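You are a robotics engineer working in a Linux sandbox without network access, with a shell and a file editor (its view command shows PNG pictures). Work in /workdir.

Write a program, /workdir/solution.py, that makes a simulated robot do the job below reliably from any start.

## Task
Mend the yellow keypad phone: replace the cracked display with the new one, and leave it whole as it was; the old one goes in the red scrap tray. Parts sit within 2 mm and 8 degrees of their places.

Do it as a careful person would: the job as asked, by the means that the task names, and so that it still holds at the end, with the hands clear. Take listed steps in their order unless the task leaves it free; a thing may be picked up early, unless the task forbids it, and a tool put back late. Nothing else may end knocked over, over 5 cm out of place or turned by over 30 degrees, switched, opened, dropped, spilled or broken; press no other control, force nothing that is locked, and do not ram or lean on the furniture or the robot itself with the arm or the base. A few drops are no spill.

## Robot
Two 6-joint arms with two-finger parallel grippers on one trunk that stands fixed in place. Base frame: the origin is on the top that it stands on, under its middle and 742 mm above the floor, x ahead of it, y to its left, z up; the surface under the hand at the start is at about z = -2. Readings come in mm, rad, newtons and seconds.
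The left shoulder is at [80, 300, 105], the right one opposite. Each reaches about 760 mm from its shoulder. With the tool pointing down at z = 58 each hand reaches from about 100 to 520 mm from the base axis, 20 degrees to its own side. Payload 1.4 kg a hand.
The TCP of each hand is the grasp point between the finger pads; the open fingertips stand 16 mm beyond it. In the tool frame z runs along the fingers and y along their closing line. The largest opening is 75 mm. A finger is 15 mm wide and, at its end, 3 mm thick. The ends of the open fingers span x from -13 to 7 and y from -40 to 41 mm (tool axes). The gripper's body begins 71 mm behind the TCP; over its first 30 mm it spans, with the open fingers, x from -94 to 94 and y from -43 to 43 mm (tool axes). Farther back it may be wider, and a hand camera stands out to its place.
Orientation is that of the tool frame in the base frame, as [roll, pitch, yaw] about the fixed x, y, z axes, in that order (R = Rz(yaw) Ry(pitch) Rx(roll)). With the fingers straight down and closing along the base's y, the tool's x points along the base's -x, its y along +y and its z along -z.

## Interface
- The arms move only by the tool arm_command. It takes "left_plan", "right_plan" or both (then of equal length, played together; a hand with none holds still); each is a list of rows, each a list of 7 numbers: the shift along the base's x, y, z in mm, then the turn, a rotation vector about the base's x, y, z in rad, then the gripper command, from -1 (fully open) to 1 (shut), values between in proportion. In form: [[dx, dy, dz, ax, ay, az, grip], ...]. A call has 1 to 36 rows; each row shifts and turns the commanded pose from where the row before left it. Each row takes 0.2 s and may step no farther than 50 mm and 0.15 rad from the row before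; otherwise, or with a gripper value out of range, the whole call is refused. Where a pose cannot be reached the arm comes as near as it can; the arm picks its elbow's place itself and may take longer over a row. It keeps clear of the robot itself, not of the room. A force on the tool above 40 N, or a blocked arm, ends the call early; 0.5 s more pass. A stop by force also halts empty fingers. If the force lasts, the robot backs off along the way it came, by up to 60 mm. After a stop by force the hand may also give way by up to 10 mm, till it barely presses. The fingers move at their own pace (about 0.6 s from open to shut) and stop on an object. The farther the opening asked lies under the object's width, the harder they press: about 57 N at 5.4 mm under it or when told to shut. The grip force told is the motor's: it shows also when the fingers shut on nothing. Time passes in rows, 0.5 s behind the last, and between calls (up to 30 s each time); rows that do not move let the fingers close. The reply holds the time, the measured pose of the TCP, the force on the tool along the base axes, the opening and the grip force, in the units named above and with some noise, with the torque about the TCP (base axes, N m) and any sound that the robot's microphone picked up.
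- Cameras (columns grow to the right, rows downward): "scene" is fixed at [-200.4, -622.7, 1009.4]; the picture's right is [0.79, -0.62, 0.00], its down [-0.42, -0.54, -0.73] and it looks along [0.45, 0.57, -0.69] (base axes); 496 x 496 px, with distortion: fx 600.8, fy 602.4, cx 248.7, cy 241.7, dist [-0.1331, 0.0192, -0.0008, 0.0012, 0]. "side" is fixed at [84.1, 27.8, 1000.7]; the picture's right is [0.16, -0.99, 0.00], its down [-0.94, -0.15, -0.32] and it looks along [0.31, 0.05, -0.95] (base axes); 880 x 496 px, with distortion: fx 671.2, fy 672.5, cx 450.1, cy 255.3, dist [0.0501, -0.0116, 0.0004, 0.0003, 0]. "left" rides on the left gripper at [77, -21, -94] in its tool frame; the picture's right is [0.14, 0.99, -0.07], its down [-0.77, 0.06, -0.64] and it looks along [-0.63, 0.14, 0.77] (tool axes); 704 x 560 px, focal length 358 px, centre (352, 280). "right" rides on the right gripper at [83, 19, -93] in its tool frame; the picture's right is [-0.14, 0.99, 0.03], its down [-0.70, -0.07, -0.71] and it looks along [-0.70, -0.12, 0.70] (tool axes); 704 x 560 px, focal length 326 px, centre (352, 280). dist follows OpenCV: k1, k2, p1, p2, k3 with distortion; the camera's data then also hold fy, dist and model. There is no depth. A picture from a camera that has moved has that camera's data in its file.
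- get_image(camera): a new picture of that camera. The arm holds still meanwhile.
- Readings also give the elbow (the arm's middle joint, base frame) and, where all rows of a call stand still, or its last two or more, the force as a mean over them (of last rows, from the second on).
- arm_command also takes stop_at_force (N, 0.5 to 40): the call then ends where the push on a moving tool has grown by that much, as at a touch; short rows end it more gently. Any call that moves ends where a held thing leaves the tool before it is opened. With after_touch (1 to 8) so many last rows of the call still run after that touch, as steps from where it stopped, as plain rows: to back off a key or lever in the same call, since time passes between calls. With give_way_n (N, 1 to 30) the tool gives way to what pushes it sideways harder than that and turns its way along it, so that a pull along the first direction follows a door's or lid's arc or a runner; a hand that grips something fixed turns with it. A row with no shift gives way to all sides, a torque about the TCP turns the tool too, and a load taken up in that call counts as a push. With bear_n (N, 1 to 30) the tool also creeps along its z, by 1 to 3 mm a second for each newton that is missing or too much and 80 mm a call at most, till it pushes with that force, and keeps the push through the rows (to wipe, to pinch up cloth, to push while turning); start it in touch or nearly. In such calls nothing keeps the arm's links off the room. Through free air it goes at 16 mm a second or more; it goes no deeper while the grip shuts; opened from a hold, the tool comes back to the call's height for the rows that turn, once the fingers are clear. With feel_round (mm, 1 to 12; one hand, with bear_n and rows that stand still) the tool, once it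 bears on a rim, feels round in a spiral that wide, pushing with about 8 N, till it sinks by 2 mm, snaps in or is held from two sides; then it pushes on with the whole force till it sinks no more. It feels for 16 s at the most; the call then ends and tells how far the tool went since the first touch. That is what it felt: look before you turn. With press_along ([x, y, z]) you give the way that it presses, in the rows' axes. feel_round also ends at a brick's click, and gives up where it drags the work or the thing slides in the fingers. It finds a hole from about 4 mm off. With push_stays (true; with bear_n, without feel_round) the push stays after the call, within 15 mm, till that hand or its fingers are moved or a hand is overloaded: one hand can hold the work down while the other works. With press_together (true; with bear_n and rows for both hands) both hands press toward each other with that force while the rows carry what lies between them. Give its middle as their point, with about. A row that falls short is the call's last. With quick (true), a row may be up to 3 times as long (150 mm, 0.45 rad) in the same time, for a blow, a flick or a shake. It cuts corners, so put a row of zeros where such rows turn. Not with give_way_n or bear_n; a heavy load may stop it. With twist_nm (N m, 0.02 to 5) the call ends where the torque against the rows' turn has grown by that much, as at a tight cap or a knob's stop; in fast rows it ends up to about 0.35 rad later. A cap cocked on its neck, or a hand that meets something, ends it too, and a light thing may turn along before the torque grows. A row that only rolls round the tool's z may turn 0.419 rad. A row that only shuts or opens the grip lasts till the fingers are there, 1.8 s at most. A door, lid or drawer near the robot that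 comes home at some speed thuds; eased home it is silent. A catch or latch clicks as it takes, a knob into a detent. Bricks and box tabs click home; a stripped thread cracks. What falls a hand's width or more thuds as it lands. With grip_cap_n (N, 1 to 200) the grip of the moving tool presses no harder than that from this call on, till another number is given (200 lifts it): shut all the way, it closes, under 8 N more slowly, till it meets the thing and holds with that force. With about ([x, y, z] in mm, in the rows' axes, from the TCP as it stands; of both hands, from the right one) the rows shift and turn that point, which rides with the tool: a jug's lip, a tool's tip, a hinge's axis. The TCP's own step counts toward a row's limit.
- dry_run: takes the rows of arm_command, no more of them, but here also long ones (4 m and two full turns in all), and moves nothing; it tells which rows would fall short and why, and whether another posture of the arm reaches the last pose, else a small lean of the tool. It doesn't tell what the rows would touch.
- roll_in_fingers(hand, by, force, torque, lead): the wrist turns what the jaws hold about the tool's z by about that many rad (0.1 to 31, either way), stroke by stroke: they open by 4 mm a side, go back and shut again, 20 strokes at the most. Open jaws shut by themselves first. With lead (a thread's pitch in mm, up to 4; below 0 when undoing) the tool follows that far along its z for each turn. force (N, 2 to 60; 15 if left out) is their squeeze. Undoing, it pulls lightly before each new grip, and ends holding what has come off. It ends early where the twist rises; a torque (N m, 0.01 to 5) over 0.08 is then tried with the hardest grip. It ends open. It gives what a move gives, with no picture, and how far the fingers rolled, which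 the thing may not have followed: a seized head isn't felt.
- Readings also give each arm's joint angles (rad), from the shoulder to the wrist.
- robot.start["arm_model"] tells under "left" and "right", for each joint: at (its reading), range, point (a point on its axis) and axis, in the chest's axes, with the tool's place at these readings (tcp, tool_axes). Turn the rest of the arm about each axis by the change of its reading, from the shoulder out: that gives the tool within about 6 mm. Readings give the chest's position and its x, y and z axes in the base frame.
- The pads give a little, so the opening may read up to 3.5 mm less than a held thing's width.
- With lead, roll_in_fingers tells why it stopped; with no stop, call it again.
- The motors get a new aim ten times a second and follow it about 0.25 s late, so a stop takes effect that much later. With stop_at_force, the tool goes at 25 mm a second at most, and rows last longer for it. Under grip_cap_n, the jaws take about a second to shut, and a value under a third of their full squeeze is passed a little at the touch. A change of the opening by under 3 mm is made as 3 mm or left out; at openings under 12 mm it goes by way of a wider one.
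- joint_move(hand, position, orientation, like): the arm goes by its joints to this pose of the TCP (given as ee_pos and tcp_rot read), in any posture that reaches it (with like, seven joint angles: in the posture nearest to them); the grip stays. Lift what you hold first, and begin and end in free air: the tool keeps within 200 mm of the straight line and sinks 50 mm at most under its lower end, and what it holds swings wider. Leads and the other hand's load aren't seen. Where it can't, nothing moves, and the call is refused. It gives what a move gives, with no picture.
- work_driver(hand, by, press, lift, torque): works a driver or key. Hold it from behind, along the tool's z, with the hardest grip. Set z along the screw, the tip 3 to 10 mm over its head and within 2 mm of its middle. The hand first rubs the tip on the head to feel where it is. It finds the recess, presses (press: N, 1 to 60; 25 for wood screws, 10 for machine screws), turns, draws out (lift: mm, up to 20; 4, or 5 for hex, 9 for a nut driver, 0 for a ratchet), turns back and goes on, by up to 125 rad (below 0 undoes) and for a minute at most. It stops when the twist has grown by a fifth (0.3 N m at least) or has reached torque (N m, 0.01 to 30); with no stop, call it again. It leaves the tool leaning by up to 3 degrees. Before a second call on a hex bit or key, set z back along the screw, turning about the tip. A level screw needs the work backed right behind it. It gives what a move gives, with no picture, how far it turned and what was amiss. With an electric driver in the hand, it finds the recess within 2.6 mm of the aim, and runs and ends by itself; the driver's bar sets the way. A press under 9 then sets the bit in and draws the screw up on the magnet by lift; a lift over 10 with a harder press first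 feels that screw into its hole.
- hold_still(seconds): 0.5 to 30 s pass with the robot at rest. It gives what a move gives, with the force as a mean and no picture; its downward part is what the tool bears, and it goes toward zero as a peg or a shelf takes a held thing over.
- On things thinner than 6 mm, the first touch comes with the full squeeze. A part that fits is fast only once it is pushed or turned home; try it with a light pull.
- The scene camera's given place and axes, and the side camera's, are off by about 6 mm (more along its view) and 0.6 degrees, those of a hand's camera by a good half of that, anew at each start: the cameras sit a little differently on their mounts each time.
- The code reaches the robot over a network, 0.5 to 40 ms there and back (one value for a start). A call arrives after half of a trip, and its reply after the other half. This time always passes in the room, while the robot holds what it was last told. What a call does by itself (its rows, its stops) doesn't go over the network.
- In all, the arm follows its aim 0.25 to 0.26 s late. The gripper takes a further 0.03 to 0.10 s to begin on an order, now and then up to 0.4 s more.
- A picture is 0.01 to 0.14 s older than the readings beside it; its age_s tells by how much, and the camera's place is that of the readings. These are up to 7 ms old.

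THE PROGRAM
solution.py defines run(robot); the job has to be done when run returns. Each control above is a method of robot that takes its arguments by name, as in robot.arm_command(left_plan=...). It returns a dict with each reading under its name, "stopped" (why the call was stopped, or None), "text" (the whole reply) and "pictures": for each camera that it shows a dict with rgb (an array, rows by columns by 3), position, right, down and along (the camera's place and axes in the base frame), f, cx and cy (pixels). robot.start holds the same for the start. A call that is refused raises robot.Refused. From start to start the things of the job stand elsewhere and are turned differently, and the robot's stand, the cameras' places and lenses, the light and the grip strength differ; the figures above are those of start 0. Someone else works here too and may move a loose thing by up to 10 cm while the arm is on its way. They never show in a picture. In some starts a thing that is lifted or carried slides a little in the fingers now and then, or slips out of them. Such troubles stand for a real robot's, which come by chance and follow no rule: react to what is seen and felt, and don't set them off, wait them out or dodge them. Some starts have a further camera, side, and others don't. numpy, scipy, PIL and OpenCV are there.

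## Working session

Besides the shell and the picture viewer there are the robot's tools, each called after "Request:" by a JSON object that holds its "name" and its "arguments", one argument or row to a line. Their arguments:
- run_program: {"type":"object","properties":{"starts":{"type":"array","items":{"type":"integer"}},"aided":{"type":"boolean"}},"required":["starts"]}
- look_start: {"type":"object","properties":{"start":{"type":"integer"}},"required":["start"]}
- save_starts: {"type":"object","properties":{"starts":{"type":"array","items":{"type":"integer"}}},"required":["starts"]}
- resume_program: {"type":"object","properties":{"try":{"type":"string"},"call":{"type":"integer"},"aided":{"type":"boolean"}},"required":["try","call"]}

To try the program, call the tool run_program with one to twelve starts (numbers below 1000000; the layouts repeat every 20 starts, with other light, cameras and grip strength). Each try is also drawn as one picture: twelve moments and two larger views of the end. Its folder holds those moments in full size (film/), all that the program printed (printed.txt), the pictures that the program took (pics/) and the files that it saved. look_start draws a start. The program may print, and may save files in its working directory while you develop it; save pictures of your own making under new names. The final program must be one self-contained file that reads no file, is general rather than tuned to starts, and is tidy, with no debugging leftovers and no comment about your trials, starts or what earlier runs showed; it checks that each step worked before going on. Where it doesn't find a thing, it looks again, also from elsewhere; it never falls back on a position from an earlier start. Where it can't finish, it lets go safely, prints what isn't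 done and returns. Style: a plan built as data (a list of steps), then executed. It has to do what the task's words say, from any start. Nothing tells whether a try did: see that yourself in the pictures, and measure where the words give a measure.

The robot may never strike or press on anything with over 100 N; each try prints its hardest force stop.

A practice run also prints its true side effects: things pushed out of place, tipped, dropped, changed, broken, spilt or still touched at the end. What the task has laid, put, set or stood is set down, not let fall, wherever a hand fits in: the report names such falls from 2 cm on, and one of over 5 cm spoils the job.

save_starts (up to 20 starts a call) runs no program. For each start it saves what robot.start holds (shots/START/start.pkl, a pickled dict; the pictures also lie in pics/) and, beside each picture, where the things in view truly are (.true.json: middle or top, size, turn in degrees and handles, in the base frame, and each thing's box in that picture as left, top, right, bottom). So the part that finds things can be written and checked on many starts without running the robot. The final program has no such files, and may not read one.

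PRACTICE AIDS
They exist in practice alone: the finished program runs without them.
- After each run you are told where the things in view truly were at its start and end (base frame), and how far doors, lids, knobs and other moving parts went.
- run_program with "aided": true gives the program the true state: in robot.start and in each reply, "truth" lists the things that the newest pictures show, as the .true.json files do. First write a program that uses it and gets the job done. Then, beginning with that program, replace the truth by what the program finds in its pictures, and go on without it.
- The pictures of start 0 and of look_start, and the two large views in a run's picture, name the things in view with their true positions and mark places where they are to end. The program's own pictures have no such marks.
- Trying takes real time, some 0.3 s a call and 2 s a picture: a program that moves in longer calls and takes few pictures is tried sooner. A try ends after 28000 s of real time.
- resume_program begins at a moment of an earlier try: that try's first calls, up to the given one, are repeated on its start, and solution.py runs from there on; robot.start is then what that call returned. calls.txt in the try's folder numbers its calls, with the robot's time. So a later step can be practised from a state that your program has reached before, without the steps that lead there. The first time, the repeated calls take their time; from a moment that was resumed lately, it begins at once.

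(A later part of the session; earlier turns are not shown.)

Request:
{"name": "run_program", "arguments": {
  "starts": [1,3,4,9,12,15],
  "aided": true
}}

```text
start 1: the program ran to its end; ended at 28 s after 23 calls; force stops 0; side effects: none; picture: runs/030_start1/film.png
truly, at the start (base frame, mm): new display middle [338.0, -2.0, 11.0], turned -84.0 degrees; keypad phone front middle [314.0, 113.0, 26.0], turned -95.0 degrees; yellow phone cover middle [314.0, 113.0, 30.0], turned -95.0 degrees; red scrap tray top [433.0, 250.0, 2.0], turned -82.0 degrees; phone earpiece middle [387.0, -313.0, 11.0], turned -95.0 degrees; front camera middle [391.0, -266.0, 11.0], turned -95.0 degrees; red scrap tray middle [433.0, 250.0, 8.0], turned -82.0 degrees; rear camera middle [382.0, -359.0, 11.0], turned -95.0 degrees; headphone jack middle [395.0, -222.0, 11.0], turned -95.0 degrees; large shield middle [335.0, -265.0, 10.0], turned -95.0 degrees; small main board middle [328.0, -336.0, 10.0], turned -95.0 degrees; small shield middle [340.0, -215.0, 10.0], turned -95.0 degrees; blue parts mat middle [282.0, -280.0, 3.0], turned -95.0 degrees; memory card reader middle [279.0, -211.0, 11.0], turned -95.0 degrees; leaflet middle [547.0, -491.0, 130.0], turned -95.0 degrees; leaflet middle [603.0, 137.0, 130.0], turned -95.0 degrees
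truly, at the end (base frame, mm): new display middle [338.0, -2.0, 11.0], turned -84.0 degrees; keypad phone front middle [314.0, 113.0, 26.0], turned -95.0 degrees; yellow phone cover middle [314.0, 113.0, 30.0], turned -95.0 degrees; red scrap tray top [433.0, 250.0, 2.0], turned -82.0 degrees; phone earpiece middle [387.0, -313.0, 11.0], turned -95.0 degrees; front camera middle [391.0, -266.0, 11.0], turned -95.0 degrees; rear camera middle [382.0, -359.0, 11.0], turned -95.0 degrees; headphone jack middle [395.0, -222.0, 11.0], turned -95.0 degrees; large shield middle [335.0, -265.0, 10.0], turned -95.0 degrees; small main board middle [328.0, -336.0, 10.0], turned -95.0 degrees; small shield middle [340.0, -215.0, 10.0], turned -95.0 degrees; blue parts mat middle [282.0, -280.0, 3.0], turned -95.0 degrees; grey parts mat middle [239.0, -41.0, 3.0], turned -84.0 degrees; memory card reader middle [279.0, -211.0, 11.0], turned -95.0 degrees; red scrap tray middle [433.0, 250.0, 8.0], turned -82.0 degrees; leaflet middle [547.0, -491.0, 130.0], turned -95.0 degrees
                    ~~~~~~~~~~~~~~~~^^^^^^^^^^^^^^^^^^^
  File "solution.py", line 1409, in g
    r = f(*a, **k)
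  File "solution.py", line 1249, in measure
    self.align(lambda: raised(top, 12), None, CLOSE)
    ~~~~~~~~~~^^^^^^^^^^^^^^^^^^^^^^^^^^^^^^^^^^^^^^
  File "solution.py", line 948, in align
    self.arm.settle(self.reading(goal()), 0.8 * tolerance[:3])
    ~~~~~~~~~~~~~~~^^^^^^^^^^^^^^^^^^^^^^^^^^^^^^^^^^^^^^^^^^^
  File "solution.py", line 1410, in g
    if after: after(r, *a, **k)
              ~~~~~^^^^^^^^^^^^
TypeError: <lambda>() takes 3 positional arguments but 4 were given

start 3: the program ran to its end; ended at 35 s after 26 calls; force stops 0; side effects: none; picture: runs/030_start3/film.png
truly, at the start (base frame, mm): new display middle [428.0, -78.0, 13.0], turned -105.0 degrees; yellow phone cover middle [383.0, 86.0, 34.0], turned -96.0 degrees; red scrap tray top [488.0, 190.0, 4.0], turned 78.0 degrees; large shield middle [403.0, -291.0, 12.0], turned -96.0 degrees; small shield middle [408.0, -238.0, 12.0], turned -96.0 degrees; front camera middle [459.0, -293.0, 13.0], turned -96.0 degrees; sim reader middle [342.0, -283.0, 13.0], turned -96.0 degrees; phone earpiece middle [454.0, -342.0, 13.0], turned -96.0 degrees; small main board middle [395.0, -366.0, 12.0], turned -96.0 degrees; blue parts mat middle [349.0, -307.0, 5.0], turned -96.0 degrees; headphone jack middle [464.0, -246.0, 13.0], turned -96.0 degrees; memory card reader middle [347.0, -234.0, 13.0], turned -96.0 degrees; rear camera middle [450.0, -390.0, 13.0], turned -96.0 degrees; vibration motor middle [290.0, -278.0, 13.0], turned -96.0 degrees; small phone frame middle [282.0, -357.0, 13.0], turned -96.0 degrees; red scrap tray middle [488.0, 190.0, 11.0], turned 78.0 degrees
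truly, at the end (base frame, mm): new display middle [428.0, -78.0, 13.0], turned -105.0 degrees; keypad phone front middle [383.0, 86.0, 29.0], turned -96.0 degrees; yellow phone cover middle [383.0, 86.0, 34.0], turned -96.0 degrees; red scrap tray top [488.0, 190.0, 4.0], turned 78.0 degrees; large shield middle [403.0, -291.0, 12.0], turned -96.0 degrees; small shield middle [408.0, -238.0, 12.0], turned -96.0 degrees; front camera middle [459.0, -293.0, 13.0], turned -96.0 degrees; sim reader middle [342.0, -283.0, 13.0], turned -96.0 degrees; phone earpiece middle [454.0, -342.0, 13.0], turned -96.0 degrees; small main board middle [395.0, -366.0, 12.0], turned -96.0 degrees; blue parts mat middle [349.0, -307.0, 5.0], turned -96.0 degrees; headphone jack middle [464.0, -246.0, 13.0], turned -96.0 degrees; memory card reader middle [347.0, -234.0, 13.0], turned -96.0 degrees; rear camera middle [450.0, -390.0, 13.0], turned -96.0 degrees; vibration motor middle [290.0, -278.0, 13.0], turned -96.0 degrees; red scrap tray middle [488.0, 190.0, 11.0], turned 78.0 degrees
                    ~~~~~~~~~~~~~~~~^^^^^^^^^^^^^^^^^^^
  File "solution.py", line 1409, in g
    r = f(*a, **k)
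  File "solution.py", line 1249, in measure
    self.align(lambda: raised(top, 12), None, CLOSE)
    ~~~~~~~~~~^^^^^^^^^^^^^^^^^^^^^^^^^^^^^^^^^^^^^^
  File "solution.py", line 948, in align
    self.arm.settle(self.reading(goal()), 0.8 * tolerance[:3])
    ~~~~~~~~~~~~~~~^^^^^^^^^^^^^^^^^^^^^^^^^^^^^^^^^^^^^^^^^^^
  File "solution.py", line 1410, in g
    if after: after(r, *a, **k)
              ~~~~~^^^^^^^^^^^^
TypeError: <lambda>() takes 3 positional arguments but 4 were given

start 4: the program ran to its end; ended at 27 s after 23 calls; force stops 0; side effects: none; picture: runs/030_start4/film.png
truly, at the start (base frame, mm): new display middle [439.0, 1.0, 6.0], turned -102.0 degrees; keypad phone front middle [339.0, 134.0, 21.0], turned -93.0 degrees; yellow phone cover middle [339.0, 134.0, 25.0], turned -93.0 degrees; red scrap tray top [410.0, 295.0, -4.0], turned -95.0 degrees; red scrap tray middle [410.0, 295.0, 3.0], turned -95.0 degrees; small main board middle [379.0, -316.0, 4.0], turned -93.0 degrees; phone earpiece middle [439.0, -289.0, 4.0], turned -93.0 degrees; large shield middle [382.0, -242.0, 4.0], turned -93.0 degrees; rear camera middle [437.0, -338.0, 5.0], turned -93.0 degrees; front camera middle [441.0, -240.0, 4.0], turned -93.0 degrees; blue parts mat middle [327.0, -261.0, -3.0], turned -93.0 degrees; sim reader middle [318.0, -237.0, 4.0], turned -93.0 degrees; small shield middle [384.0, -189.0, 4.0], turned -93.0 degrees; headphone jack middle [443.0, -194.0, 4.0], turned -93.0 degrees; memory card reader middle [320.0, -188.0, 4.0], turned -93.0 degrees; small phone frame middle [261.0, -313.0, 4.0], turned -93.0 degrees
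truly, at the end (base frame, mm): new display middle [439.0, 1.0, 6.0], turned -102.0 degrees; keypad phone front middle [339.0, 134.0, 21.0], turned -93.0 degrees; yellow phone cover middle [339.0, 134.0, 25.0], turned -93.0 degrees; red scrap tray top [410.0, 295.0, -4.0], turned -95.0 degrees; small main board middle [379.0, -316.0, 4.0], turned -93.0 degrees; phone earpiece middle [439.0, -289.0, 4.0], turned -93.0 degrees; large shield middle [382.0, -242.0, 4.0], turned -93.0 degrees; rear camera middle [437.0, -338.0, 5.0], turned -93.0 degrees; front camera middle [441.0, -240.0, 4.0], turned -93.0 degrees; blue parts mat middle [327.0, -261.0, -3.0], turned -93.0 degrees; sim reader middle [318.0, -237.0, 4.0], turned -93.0 degrees; small shield middle [384.0, -189.0, 4.0], turned -93.0 degrees; grey parts mat middle [337.0, -10.0, -2.0], turned -102.0 degrees; headphone jack middle [443.0, -194.0, 4.0], turned -93.0 degrees; memory card reader middle [320.0, -188.0, 4.0], turned -93.0 degrees; small phone frame middle [261.0, -313.0, 4.0], turned -93.0 degrees
                    ~~~~~~~~~~~~~~~~^^^^^^^^^^^^^^^^^^^
  File "solution.py", line 1409, in g
    r = f(*a, **k)
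  File "solution.py", line 1249, in measure
    self.align(lambda: raised(top, 12), None, CLOSE)
    ~~~~~~~~~~^^^^^^^^^^^^^^^^^^^^^^^^^^^^^^^^^^^^^^
  File "solution.py", line 948, in align
    self.arm.settle(self.reading(goal()), 0.8 * tolerance[:3])
    ~~~~~~~~~~~~~~~^^^^^^^^^^^^^^^^^^^^^^^^^^^^^^^^^^^^^^^^^^^
  File "solution.py", line 1410, in g
    if after: after(r, *a, **k)
              ~~~~~^^^^^^^^^^^^
TypeError: <lambda>() takes 3 positional arguments but 4 were given

start 9: the program ran to its end; ended at 27 s after 23 calls; force stops 0; side effects: none; picture: runs/030_start9/film.png
truly, at the start (base frame, mm): new display middle [341.0, 113.0, 10.0], turned -79.0 degrees; yellow phone cover middle [227.0, 232.0, 31.0], turned -76.0 degrees; red scrap tray top [275.0, 414.0, 1.0], turned -74.0 degrees; leaflet middle [503.0, 254.0, 123.0], turned -78.0 degrees; small main board middle [393.0, -188.0, 10.0], turned -76.0 degrees; rear camera middle [451.0, -193.0, 11.0], turned -76.0 degrees; small phone frame middle [285.0, -218.0, 10.0], turned -76.0 degrees; phone earpiece middle [439.0, -146.0, 10.0], turned -76.0 degrees; blue parts mat middle [330.0, -149.0, 3.0], turned -76.0 degrees; large shield middle [374.0, -116.0, 10.0], turned -76.0 degrees; sim reader middle [315.0, -129.0, 10.0], turned -76.0 degrees; front camera middle [427.0, -98.0, 10.0], turned -76.0 degrees; vibration motor middle [266.0, -142.0, 10.0], turned -76.0 degrees; grey parts mat middle [254.0, 66.0, 3.0], turned -79.0 degrees; leaflet middle [649.0, -288.0, 123.0], turned -75.0 degrees; red scrap tray middle [275.0, 414.0, 8.0], turned -74.0 degrees
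truly, at the end (base frame, mm): new display middle [341.0, 113.0, 10.0], turned -79.0 degrees; keypad phone front middle [227.0, 232.0, 27.0], turned -76.0 degrees; yellow phone cover middle [227.0, 232.0, 31.0], turned -76.0 degrees; red scrap tray top [275.0, 414.0, 1.0], turned -74.0 degrees; small main board middle [393.0, -188.0, 10.0], turned -76.0 degrees; rear camera middle [451.0, -193.0, 11.0], turned -76.0 degrees; small phone frame middle [285.0, -218.0, 10.0], turned -76.0 degrees; grey parts mat middle [254.0, 66.0, 3.0], turned -79.0 degrees; phone earpiece middle [439.0, -146.0, 10.0], turned -76.0 degrees; red scrap tray middle [275.0, 414.0, 8.0], turned -74.0 degrees; blue parts mat middle [330.0, -149.0, 3.0], turned -76.0 degrees; large shield middle [374.0, -116.0, 10.0], turned -76.0 degrees; sim reader middle [315.0, -129.0, 10.0], turned -76.0 degrees; front camera middle [427.0, -98.0, 10.0], turned -76.0 degrees; vibration motor middle [266.0, -142.0, 10.0], turned -76.0 degrees; leaflet middle [649.0, -288.0, 123.0], turned -75.0 degrees
                    ~~~~~~~~~~~~~~~~^^^^^^^^^^^^^^^^^^^
  File "solution.py", line 1409, in g
    r = f(*a, **k)
  File "solution.py", line 1249, in measure
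    self.align(lambda: raised(top, 12), None, CLOSE)
    ~~~~~~~~~~^^^^^^^^^^^^^^^^^^^^^^^^^^^^^^^^^^^^^^
  File "solution.py", line 948, in align
    self.arm.settle(self.reading(goal()), 0.8 * tolerance[:3])
    ~~~~~~~~~~~~~~~^^^^^^^^^^^^^^^^^^^^^^^^^^^^^^^^^^^^^^^^^^^
  File "solution.py", line 1410, in g
    if after: after(r, *a, **k)
              ~~~~~^^^^^^^^^^^^
TypeError: <lambda>() takes 3 positional arguments but 4 were given

start 12: the program ran to its end; ended at 32 s after 24 calls; force stops 0; side effects: none; picture: runs/030_start12/film.png
truly, at the start (base frame, mm): new display middle [448.0, -46.0, 3.0], turned -90.0 degrees; keypad phone front middle [381.0, 110.0, 19.0], turned -95.0 degrees; yellow phone cover middle [381.0, 110.0, 23.0], turned -95.0 degrees; red scrap tray top [489.0, 235.0, -5.0], turned -100.0 degrees; large shield middle [413.0, -268.0, 3.0], turned -95.0 degrees; small main board middle [408.0, -340.0, 3.0], turned -95.0 degrees; sim reader middle [345.0, -260.0, 3.0], turned -95.0 degrees; blue parts mat middle [354.0, -284.0, -4.0], turned -95.0 degrees; phone earpiece middle [473.0, -316.0, 3.0], turned -95.0 degrees; small shield middle [418.0, -217.0, 3.0], turned -95.0 degrees; front camera middle [477.0, -269.0, 3.0], turned -95.0 degrees; memory card reader middle [349.0, -213.0, 3.0], turned -95.0 degrees; rear camera middle [469.0, -363.0, 4.0], turned -95.0 degrees; headphone jack middle [481.0, -224.0, 4.0], turned -95.0 degrees; red scrap tray middle [489.0, 235.0, 1.0], turned -100.0 degrees; vibration motor middle [287.0, -256.0, 3.0], turned -95.0 degrees
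truly, at the end (base frame, mm): new display middle [448.0, -46.0, 3.0], turned -90.0 degrees; keypad phone front middle [381.0, 110.0, 19.0], turned -95.0 degrees; yellow phone cover middle [381.0, 110.0, 23.0], turned -95.0 degrees; red scrap tray top [489.0, 235.0, -5.0], turned -100.0 degrees; large shield middle [413.0, -268.0, 3.0], turned -95.0 degrees; small main board middle [408.0, -340.0, 3.0], turned -95.0 degrees; sim reader middle [345.0, -260.0, 3.0], turned -95.0 degrees; blue parts mat middle [354.0, -284.0, -4.0], turned -95.0 degrees; phone earpiece middle [473.0, -316.0, 3.0], turned -95.0 degrees; small shield middle [418.0, -217.0, 3.0], turned -95.0 degrees; front camera middle [477.0, -269.0, 3.0], turned -95.0 degrees; memory card reader middle [349.0, -213.0, 3.0], turned -95.0 degrees; rear camera middle [469.0, -363.0, 4.0], turned -95.0 degrees; headphone jack middle [481.0, -224.0, 4.0], turned -95.0 degrees; vibration motor middle [287.0, -256.0, 3.0], turned -95.0 degrees; small phone frame middle [281.0, -332.0, 3.0], turned -95.0 degrees
                    ~~~~~~~~~~~~~~~~^^^^^^^^^^^^^^^^^^^
  File "solution.py", line 1409, in g
    r = f(*a, **k)
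  File "solution.py", line 1249, in measure
    self.align(lambda: raised(top, 12), None, CLOSE)
    ~~~~~~~~~~^^^^^^^^^^^^^^^^^^^^^^^^^^^^^^^^^^^^^^
  File "solution.py", line 948, in align
    self.arm.settle(self.reading(goal()), 0.8 * tolerance[:3])
    ~~~~~~~~~~~~~~~^^^^^^^^^^^^^^^^^^^^^^^^^^^^^^^^^^^^^^^^^^^
  File "solution.py", line 1410, in g
    if after: after(r, *a, **k)
              ~~~~~^^^^^^^^^^^^
TypeError: <lambda>() takes 3 positional arguments but 4 were given

start 15: the program ran to its end; ended at 34 s after 25 calls; force stops 0; side effects: none; picture: runs/030_start15/film.png
truly, at the start (base frame, mm): new display middle [345.0, 62.0, 7.0], turned -100.0 degrees; keypad phone front middle [349.0, 185.0, 25.0], turned -84.0 degrees; yellow phone cover middle [349.0, 185.0, 30.0], turned -84.0 degrees; red scrap tray top [440.0, 342.0, -2.0], turned -91.0 degrees; red scrap tray middle [440.0, 342.0, 5.0], turned -91.0 degrees; small phone frame middle [334.0, -264.0, 7.0], turned -84.0 degrees; small main board middle [461.0, -248.0, 6.0], turned -84.0 degrees; blue parts mat middle [397.0, -207.0, 0.0], turned -84.0 degrees; sim reader middle [384.0, -188.0, 7.0], turned -84.0 degrees; vibration motor middle [326.0, -194.0, 7.0], turned -84.0 degrees; large shield middle [453.0, -182.0, 6.0], turned -84.0 degrees; rear camera middle [526.0, -258.0, 8.0], turned -84.0 degrees; phone earpiece middle [521.0, -215.0, 7.0], turned -84.0 degrees; memory card reader middle [380.0, -144.0, 7.0], turned -84.0 degrees; small shield middle [448.0, -134.0, 6.0], turned -84.0 degrees; front camera middle [516.0, -171.0, 7.0], turned -84.0 degrees
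truly, at the end (base frame, mm): new display middle [345.0, 62.0, 7.0], turned -100.0 degrees; keypad phone front middle [349.0, 185.0, 25.0], turned -84.0 degrees; yellow phone cover middle [349.0, 185.0, 30.0], turned -84.0 degrees; red scrap tray top [440.0, 342.0, -2.0], turned -91.0 degrees; small phone frame middle [334.0, -264.0, 7.0], turned -84.0 degrees; small main board middle [461.0, -248.0, 6.0], turned -84.0 degrees; blue parts mat middle [397.0, -207.0, 0.0], turned -84.0 degrees; sim reader middle [384.0, -188.0, 7.0], turned -84.0 degrees; vibration motor middle [326.0, -194.0, 7.0], turned -84.0 degrees; large shield middle [453.0, -182.0, 6.0], turned -84.0 degrees; rear camera middle [526.0, -258.0, 8.0], turned -84.0 degrees; grey parts mat middle [242.0, 50.0, 0.0], turned -100.0 degrees; phone earpiece middle [521.0, -215.0, 7.0], turned -84.0 degrees; memory card reader middle [380.0, -144.0, 7.0], turned -84.0 degrees; red scrap tray middle [440.0, 342.0, 5.0], turned -91.0 degrees; small shield middle [448.0, -134.0, 6.0], turned -84.0 degrees
                    ~~~~~~~~~~~~~~~~^^^^^^^^^^^^^^^^^^^
  File "solution.py", line 1409, in g
    r = f(*a, **k)
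  File "solution.py", line 1249, in measure
    self.align(lambda: raised(top, 12), None, CLOSE)
    ~~~~~~~~~~^^^^^^^^^^^^^^^^^^^^^^^^^^^^^^^^^^^^^^
  File "solution.py", line 948, in align
    self.arm.settle(self.reading(goal()), 0.8 * tolerance[:3])
    ~~~~~~~~~~~~~~~^^^^^^^^^^^^^^^^^^^^^^^^^^^^^^^^^^^^^^^^^^^
  File "solution.py", line 1410, in g
    if after: after(r, *a, **k)
              ~~~~~^^^^^^^^^^^^
TypeError: <lambda>() takes 3 positional arguments but 4 were given
```

```bash
cd /workdir && ls && wc -l prog/* && cat prog/z_debug.py && cat build.sh exp.sh && cat exp/e3.py exp/common.py
```

```text
ba.py
build.sh
dev.py
ed.py
exp
exp.sh
fake.py
lg.sh
mont.py
pics
plot.py
prog
prog_v1
pv.py
runs
shots
solution.py
src
start0
tmp
  107 prog/a_head.py
  167 prog/b_models.py
  274 prog/c_vision.py
  156 prog/d_arm.py
  646 prog/e_work.py
   66 prog/z_debug.py
 1416 total


# ================================================================ development only
import pickle as _pickle, traceback as _tb, time as _time
np.set_printoptions(precision=2, suppress=True, linewidth=200)
class _Logged:
    def __init__(s, robot):
        s._r = robot; s.start = robot.start; s.Refused = robot.Refused; s.log = [('start', {}, s._slim(robot.start))]; s.n = 0; s.t = 0; s.truth = {}
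    def _slim(s, r):
        return {k: (v if k != 'pictures' else {c: {a: b for a, b in q.items() if a != 'rgb'} for c, q in v.items()}) for k, v in r.items()}
    def __getattr__(s, n):
        f = getattr(s._r, n)
        def g(**k):
            r = f(**k); s.log.append((n, k, s._slim(r))); s.n += 1; s.t = r.get('time', s.t)
            if r.get('heard') or r.get('stopped'): _say('   HEARD', r.get('heard'), r.get('stopped'), r.get('left_contact_force'))
            return r
        return g
    def note(s, **k): s.log.append(('note', k, {}))
_L = []; _S = {}
def _say(*a): _L.append('%3d %4.0f ' % (_S['robot'].n, _S['robot'].t) + ' '.join(str(x) for x in a))
def _deg(d): return np.r_[d[:3], np.degrees(d[3:])]
def _wrap(owner, name, after=None, before=None):
    f = owner[name] if isinstance(owner, dict) else getattr(owner, name)
    def g(*a, **k):
        if before: before(*a, **k)
        r = f(*a, **k)
        if after: after(r, *a, **k)
        return r
    if isinstance(owner, dict): owner[name] = g
    else: setattr(owner, name, g)
def _state(j):
    return dict(bias=j.bias.copy(), mounting=j.mounting, read=j.arm.pose, opening=j.arm.opening, held=j.held and j.held.name, hold=j.hold,
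                things={t.name: (t.pose, t.seated, t.fallen, t.scale) for t in [j.jig, j.tray, *j.parts.values()]}, ribs=[r.pose for r in j.ribs])
def _nm(a): return [getattr(x, 'name', '') for x in a if hasattr(x, 'name')]
_wrap(globals(), 'fit', after=lambda r, *a, **k: _S.setdefault('q', []).append(round(r[1], 2)))
_wrap(Bench, 'look', after=lambda r, j: (j.robot.note(tag='look', n=j.robot.n, **_state(j)), _S.pop('q', 0)))
def _saw(r, j, part=None):
    x = ''
    if part is not None and part is j.held: x = 'hold %s' % _deg(offset(inv(j.hold), np.eye(4)))
    elif part is not None: x = 'hand-part %s' % _deg(offset(j.hand, j.where(part)))
    else: x = 'hand %s bias %s' % (_deg(offset(j.hand, j.jig.pose)), _deg(j.bias))
    if part is not None and not part.seated and distance(j.where(part), j.seat(part)) < 15: x += ' seat %s' % _deg(offset(j.where(part), j.seat(part)))
    _say('    see', _S.pop('q', ''), x)
_wrap(Bench, 'see', after=_saw)
_wrap(Bench, 'rescale', after=lambda r, j, f: _say('  scale', round(j.jig.scale, 4)))
_wrap(Bench, 'spot', after=lambda r, j, v, t: _say('  spot', t.name, round(r, 2), _S.pop('q', ''), _deg(offset(t.pose, np.eye(4))) if r else ''))
_wrap(Bench, 'spot_ribs', after=lambda r, *a: _say('  ribs', [(round(s, 2), *np.round(f[:2, 3]).tolist(), round(np.degrees(heading(f)))) for s, f in r]))
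_wrap(Bench, 'track', after=lambda r, j, v, t: r or _say('  LOST', t.name, _S.get('q')))
_wrap(Arm, 'settle', after=lambda r, a, g: _say('      settle', _deg(difference(a.pose, g)), 'sag', a.sag * 1000))
_wrap(Arm, 'travel', after=lambda r, a, g, **k: _say('      travel', np.round(g[:3, 3]), round(np.degrees(tilt(g))), _deg(difference(a.pose, g))))
_wrap(Arm, 'grip', after=lambda r, a, w, *x: _say('      grip', round(w, 1), a.opening))
_wrap(Handler, 'lower', after=lambda r, j, g: _say('    lowered', _deg(offset(j.hand, g))))
_wrap(Handler, 'free_place', after=lambda r, j, p: _say('  place', 'rib' if r[0] else 'table', np.round(offset(r[1], j.jig.pose)[:2])))
_wrap(Handler, 'require_fit', before=lambda j, p, *a: _say('  misfit', p.name, 'held' if j.held else 'free', _deg(offset(j.where(p), j.seat(p)))))
_wrap(Handler, 'unsnap', before=lambda j, p: _S.update(n0=j.robot.n), after=lambda r, j, p: _say('  unsnap', p.name, j.robot.n - _S['n0'], j.robot.log[-2][2].get('left_contact_force')))
_wrap(Job, 'survey', after=lambda r, j, _: j.robot.note(tag='map', bare=j.table.bare))
for _n in 'grasp lift release set_down hover press recover search approach'.split(): _wrap(Handler, _n, before=lambda j, *a, _n=_n, **k: _say(' ', _n, *_nm(a)))
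for _n in {v for v, _ in PLAN}: _wrap(Job, _n, before=lambda j, *a, _n=_n: _say('==', _n, *_nm(a)))
_wrap(Mishap, '__init__', before=lambda e, m: 'out of reach' in m or _say('!! MISHAP', m, _S.get('q', '')))
_run = run
def run(robot):
    _S['robot'] = robot = _Logged(robot)
    try: _run(robot)
    except Exception: _say(_tb.format_exc()); print(_tb.format_exc()[-600:])
    finally:
        _pickle.dump(robot.log, open('log.pkl', 'wb')); open('debug.txt', 'w').write('\n'.join(_L) + '\n')
#!/bin/sh
cd /workdir; cat prog/[a-e]_*.py > solution.py
[ "$1" = final ] || cat prog/z_debug.py >> solution.py
python -c "import ast;ast.parse(open('solution.py').read())"
#!/bin/sh
cd /workdir; cat prog/[a-e]_*.py exp/common.py exp/$1.py prog/z_debug.py > solution.py; python -c "import ast;ast.parse(open('solution.py').read())"
def run(robot):
    j = Job(robot); a = j.arm
    for verb, name in PLAN[:8]:
        if not attempt(j, verb + name, lambda: getattr(j, verb)(j.parts.get(name))): return
    # the jig's catch
    k = j.jig.scale; g = lambda z: j.jig.pose @ pose((0, 0, z * k))
    a.grip(62); j.go(g(48)); j.align(lambda: g(40), None, CLOSE); j.align(lambda: g(21.5), None, CLOSE); a.grip(0, 50); rest = a.pose; f = None
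    for i in range(1, 31):
        f0, f = f, wrench(j, rest, (0, 0, i, 0, 0, 0))
        if 'pop' in a.sounds or a.pose[2, 3] > rest[2, 3] + 5: break
    _say('  unsnap JIG', i, f0, a.opening, a.sounds)
    a.goal = a.pose; a.settle(raised(rest, 6)); j.lower(shifted(rest, j.error(rest))); a.sounds = ''; j.press(); a.grip(62); j.rise(25)
    # the board off the bare table
    b = j.parts['board']
    def to_table():
        j.take(b); b.name = 'plate'; b.rib_places = ()
        try: j.put_aside(b)
        finally: b.name = 'board'
    if attempt(j, 'table', to_table):
        b.fallen = True
        print('pinch', attempt(j, 'pinch', lambda: j.park(b)))

def wrench(j, rest, w, strokes=2, swing=1.0):
    a = j.arm; q = a.inverse(rest); dq = a.forward(q)[1].T @ np.asarray(w, float) / STIFFNESS
    sw = np.outer(swing * (-1.) ** np.arange(strokes), SWAY * a.friction(rest))
    a.sounds = ''; a.goal = rest; a.play([*np.repeat(q + dq + sw, 2, axis=0), q + dq])
    r = j.robot.log[-1][2]
    return np.r_[r['left_contact_force'], r['left_wrist_torque']]
def truth(j):
    T = {}
    for cam in ('left',):
        T.update({t['name']: t for t in j.robot.get_image(camera=cam).get('truth', []) if 'centre' in t})
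    return {k.split()[-2 if 'module' in k else -1]: round(T[k]['centre'][2], 1) for k in T if k in ('keypad phone front', 'yellow phone cover', 'antenna module', 'speaker module', 'long circuit board', 'battery cradle', 'blue phone battery')}
```

```bash
cd /workdir && cat prog/a_head.py prog/b_models.py
```

```text
"""Replace the cracked display of the yellow keypad phone.

The left hand does the whole job under its own camera.  Things are found by
matching simple solid models to the picture, and since the arm's readings are
off by millimetres and degrees, every exact move is corrected by what is seen.

Lengths are in mm, angles in rad, forces in N.  A pose is a 4x4 matrix.  The
"hand" frame lies between the fingertips; it has the base's axes when the
fingers point straight down.
"""
from collections import namedtuple
from dataclasses import dataclass
from types import SimpleNamespace

import cv2
import numpy as np
from numpy.linalg import inv, norm
from scipy.spatial.transform import Rotation

# Each step is a method of Job and what it works on.  The battery stays in its cradle.
PLAN = [
    ("calibrate", "camera"),
    ("measure", "phone"),
    ("survey", "bench"),
    ("park", "cover"),
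    ("park", "antenna"),
    ("park", "speaker"),
    ("park", "cradle"),
    ("park", "board"),
    ("scrap", "cracked display"),
    ("lay_in", "new display"),
    ("mount", "board"),
    ("snap_on", "cradle"),
    ("snap_on", "speaker"),
    ("snap_on", "antenna"),
    ("snap_on", "cover"),
]
ATTEMPTS = 7


class Mishap(Exception):
    """A step did not work out; it may be tried again."""


# ---------------------------------------------------------------- poses

def pose(position=(0, 0, 0), turn=(0, 0, 0)):
    """Pose from a position and a rotation vector or matrix."""
    turn = np.asarray(turn, float)
    result = np.eye(4)
    result[:3, :3] = turn if turn.ndim == 2 else cv2.Rodrigues(turn)[0]
    result[:3, 3] = position
    return result


def pose_from_axes(position, axes):
    return pose(position, Rotation.from_matrix(np.transpose(axes)).as_matrix())


def apply(frame, points):
    return np.asarray(points, float) @ frame[:3, :3].T + frame[:3, 3]


def difference(to, origin):
    """Shift and rotation vector, in base axes, that lead from origin to `to`."""
    turn = Rotation.from_matrix(to[:3, :3] @ origin[:3, :3].T)
    return np.r_[to[:3, 3] - origin[:3, 3], turn.as_rotvec()]


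def offset(frame, origin):
    """Shift and rotation vector of a frame in the axes of origin."""
    return difference(inv(origin) @ frame, np.eye(4))


def shifted(frame, step):
    return pose(frame[:3, 3] + step[:3], (pose(turn=step[3:]) @ frame)[:3, :3])


def raised(frame, height):
    return pose((0, 0, height)) @ frame


def at_height(frame, z):
    return raised(frame, z - frame[2, 3])


def heading(frame):
    return np.arctan2(frame[1, 0], frame[0, 0])


def levelled(frame):
    return pose(frame[:3, 3], (0, 0, heading(frame)))


def reversed_ends(frame):
    return frame @ pose(turn=(0, 0, np.pi))


def tilt(frame):
    return np.arccos(min(frame[2, 2], 1))


def distance(a, b):
    """Distance between two frames, seen from above."""
    return norm(a[:2, 3] - b[:2, 3])


# ---------------------------------------------------------------- models

# Only the differences between these colours are used, so a cast does no harm.
COLOURS = {
    "ground": (98, 127, 116), "blue": (30, 58, 115), "steel": (150, 155, 155),
    "black": (36, 38, 40), "slate": (62, 64, 70), "grey": (140, 145, 142),
    "white": (185, 190, 188), "yellow": (180, 140, 25), "gold": (135, 110, 50),
    "orange": (160, 95, 30), "red": (138, 40, 30), "green": (45, 135, 80),
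    "board": (30, 100, 60), "battery": (30, 75, 145), "finger": (40, 46, 45),
    "rib": (108, 140, 128), "half shade": (90, 117, 107), "shade": (78, 102, 93),
}

# A convex solid.  Its outline counts by `weight`; higher layers hide lower ones.
Solid = namedtuple("Solid", "corners colour weight layer moves", defaults=(1, 0, False))


def prism(outline, z0, z1):
    return np.array([(x, y, z) for z in (z0, z1) for x, y in outline], float)


def slab(x0, x1, half_width, z0, z1, radius=0.0, y=0.0):
    """Box with rounded upright edges."""
    side = half_width - radius
    centres = [(x1 - radius, side), (x0 + radius, side),
               (x0 + radius, -side), (x1 - radius, -side)]
    arc = np.linspace(0, np.pi / 2, 6 if radius else 1)
    return prism([(cx + radius * np.cos(a), y + cy + radius * np.sin(a))
                  for k, (cx, cy) in enumerate(centres) for a in arc + k * np.pi / 2], z0, z1)


def disc(x, y, radius, z, thickness=0.0):
    return slab(x - radius, x + radius, radius, z - thickness, z, radius, y)


def layer(number, *solids):
    return [Solid(*solid)._replace(layer=number) for solid in solids]


# The phone's parts as they sit in the jig, at nominal size: the origin is on the
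# table under the phone's middle, and x points to the jig's arrow.
JIG = layer(
    0,
    (slab(-79.9, 79.4, 45.3, 0, 10.05, 5.8), "blue"),
    *[(disc(x, y, 3.9, 10.85, 0.8), "steel", 2) for x in (-71, 71.1) for y in (-36.55, 36.55)],
    (prism([(61, 11), (61, -11), (79, 0)], 10, 20), "yellow", 0),
    (slab(43.2, 59.4, 27.8, 10.05, 27.6), "black", 0.5),
    (slab(-50, 50, 20, 10.05, 27.6), "black", 0),
    (slab(-59.4, -43.2, 27.8, 10.05, 27.6), "black"),
    (slab(-53, 53, 21.7, 25.6, 27.2, 7), "slate", 0),
    (slab(-43, -5, 18, 28.8, 29.6, 1.5), "white"),
    *[(disc(-37.9 + 7 * i, y, 2, 29.6), "grey", 0.3) for i in range(5) for y in (-11, 0, 11)])
DISPLAY = layer(
    1,
    (slab(-1.05, 42.75, 17.05, 26.35, 30.15, 1), "white"),
    (slab(34.5, 42.75, 10, 30.15, 30.15), "orange"))
GREEN_DOT = layer(1, (disc(18.5, 0, 5.8, 30.15), "green"))
RED_CROSS = layer(1, *[
    (prism([(5.5, 10.1 * s), (7.2, 12 * s), (31.9, -10.1 * s), (30.2, -12 * s)], 30.15, 30.15),
     "red") for s in (1, -1)])
BOARD = layer(
    2,
    (slab(-51.5, 51.5, 20.5, 30.4, 31.55, 4.3), "board"),
    (slab(44.2, 49.5, 10, 31.55, 31.55), "white"))
CRADLE = layer(
    4,
    (slab(-33.3, 27.2, 20.5, 31.55, 32.7), "black", 0.5),
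    *[(slab(x0, x1, 20.1, 32.7, 35.5), "black", 0) for x0, x1 in ((-32.5, -20), (13.5, 26.4))],
    (slab(-29.4, 23.4, 16.95, 33.3, 38.1, 1), "battery"),
    *[(slab(17.8, 22.1, 1.5, 38.1, 38.1, y=y), "gold") for y in (-5, 0, 5)])
SPEAKER = layer(
    3,
    (slab(28, 51.2, 20.35, 32.3, 37.85, 3), "black"),
    (disc(38.95, 7, 6.6, 37.85), "steel"),
    (disc(38.95, 7, 4.9, 37.85), "slate"),
    (disc(41.95, -11, 3.1, 37.85), "steel"),
    (disc(41.95, -11, 1.7, 37.85), "black"))
ANTENNA = layer(
    5,
    (slab(-51.6, -34.55, 20.5, 31.55, 37.7, 3.1), "white"),
    (slab(-48, -46, 16, 37.8, 37.8), "gold"),
    (slab(-48, -39, 1, 37.8, 37.8, y=15), "gold"),
    (slab(-43, -41, 12, 37.8, 37.8, y=-4), "gold"))
COVER = layer(
    6,
    (slab(-55, 55, 23.57, 25.6, 39.8, 8), "yellow"),
    (disc(42.15, -10.95, 3.25, 39.8), "black"))

# The tray and a rib of the parts mat, each about the middle of the face that bears things.
TRAY = layer(0, (slab(-49, 49, 52, -4, 17, 9), "red"))
RIB = layer(
    0,
    (slab(-35, 35, 15, 0, 0, 5), "half shade"),
    (slab(-32, 32, 12, 0, 0, 3), "shade"),
    (slab(-29, 29, 8.8, 0, 0), "rib"))
MAT_ROUND_RIB = np.array([250, 36])     # how far the mat may extend along and across a rib

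# One finger in the hand frame, with its inner face at y = 0, and the gripper above it.
FINGER = np.array([
    (-5.6, 0, 0), (-5.9, 2.7, -0.1), (5.7, 0, 0.2), (12.7, 0, 8.8), (19.1, 0.1, 16.1),
    (-5.9, 0.5, 27.8), (-6, 7.55, 27.3), (-6, 23.7, 65.8), (-6, 3, 72.8), (56.7, 2.65, 58.2)])
FINGER_ROOT = np.vstack([FINGER[7:] - (0, 0, 5), slab(-15, 61, 20, 78, 82, y=17)])
GRIPPER_BODY = slab(-21, 81, 60, 78, 101)


def hand_model(opening):
    pieces = ((FINGER[:7], 1), (FINGER[4:], 1), (FINGER_ROOT, 0))
    fingers = [((corners + (0, opening / 2, 0)) * (1, side, 1), "finger", weight)
               for side in (-1, 1) for corners, weight in pieces]
    return layer(99, *fingers, (GRIPPER_BODY, "finger", 0))


def placed(solids, frame, moves=False):
    return [s._replace(corners=apply(frame, s.corners), moves=moves) for s in solids]


@dataclass(eq=False)
class Thing:
    """Something on the bench.  Its pose is that of the model's point `origin`."""
    name: str
    model: list
    origin: tuple = (0, 0, 0)
    rests_at: float = 0.0       # usual height of the origin above the table
    handle: tuple = (0, 0, 0)   # where the fingertips go in a good grip
    leeway: float = 0.0         # by how much that height may be missed
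    squeeze: float = 0.0
    snaps: bool = False         # whether a catch holds it in its seat
    entry: float = 0.0          # height above its seat at which it is clear of it
    rib_places: tuple = (0,)    # where along a rib it may be laid
    seated: bool = False
    fallen: bool = False
    scale: float = 1.0
    pose: np.ndarray = None

    @property
    def solids(self):
        """The model about its origin; a loose part hides all that are seated."""
        return [s._replace(corners=(s.corners - self.origin) * self.scale,
                           layer=s.layer * (1 if self.seated else 7)) for s in self.model]

    @property
    def grip(self):
        return pose(np.multiply(self.handle, self.scale))

    @property
    def extent(self):
        """Half length, half width and height."""
        return np.vstack([s.corners for s in self.solids]).max(axis=0)


def phone_parts():
    display = dict(origin=(20.85, 0, 26.35), handle=(0, 0, 1.7), leeway=0.8, squeeze=18, entry=4)
    caught = dict(squeeze=45, snaps=True, seated=True)
    module = dict(handle=(0, 0, 2.4), leeway=2, entry=6, rib_places=(-16, 16), **caught)
    return [
        Thing("cover", COVER, (0, 0, 25.6), handle=(0, 0, 5.5), leeway=3, entry=16,
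              rib_places=(-14,), **caught),
        Thing("antenna", ANTENNA, (-43.1, 0, 31.55), **module),
        Thing("speaker", SPEAKER, (39.6, 0, 31.9), **module),
        Thing("cradle", CRADLE, (-3, 0, 31.55), handle=(21.5, 0, 1.5), leeway=1.2, entry=6,
              **caught),
        Thing("board", BOARD, (0, 0, 30.4), handle=(-2, 0, -1.6), leeway=1.2, squeeze=22, entry=7,
              seated=True),
        Thing("cracked display", DISPLAY + RED_CROSS, seated=True, **display),
        Thing("new display", DISPLAY + GREEN_DOT, rests_at=11, **display),
    ]
```

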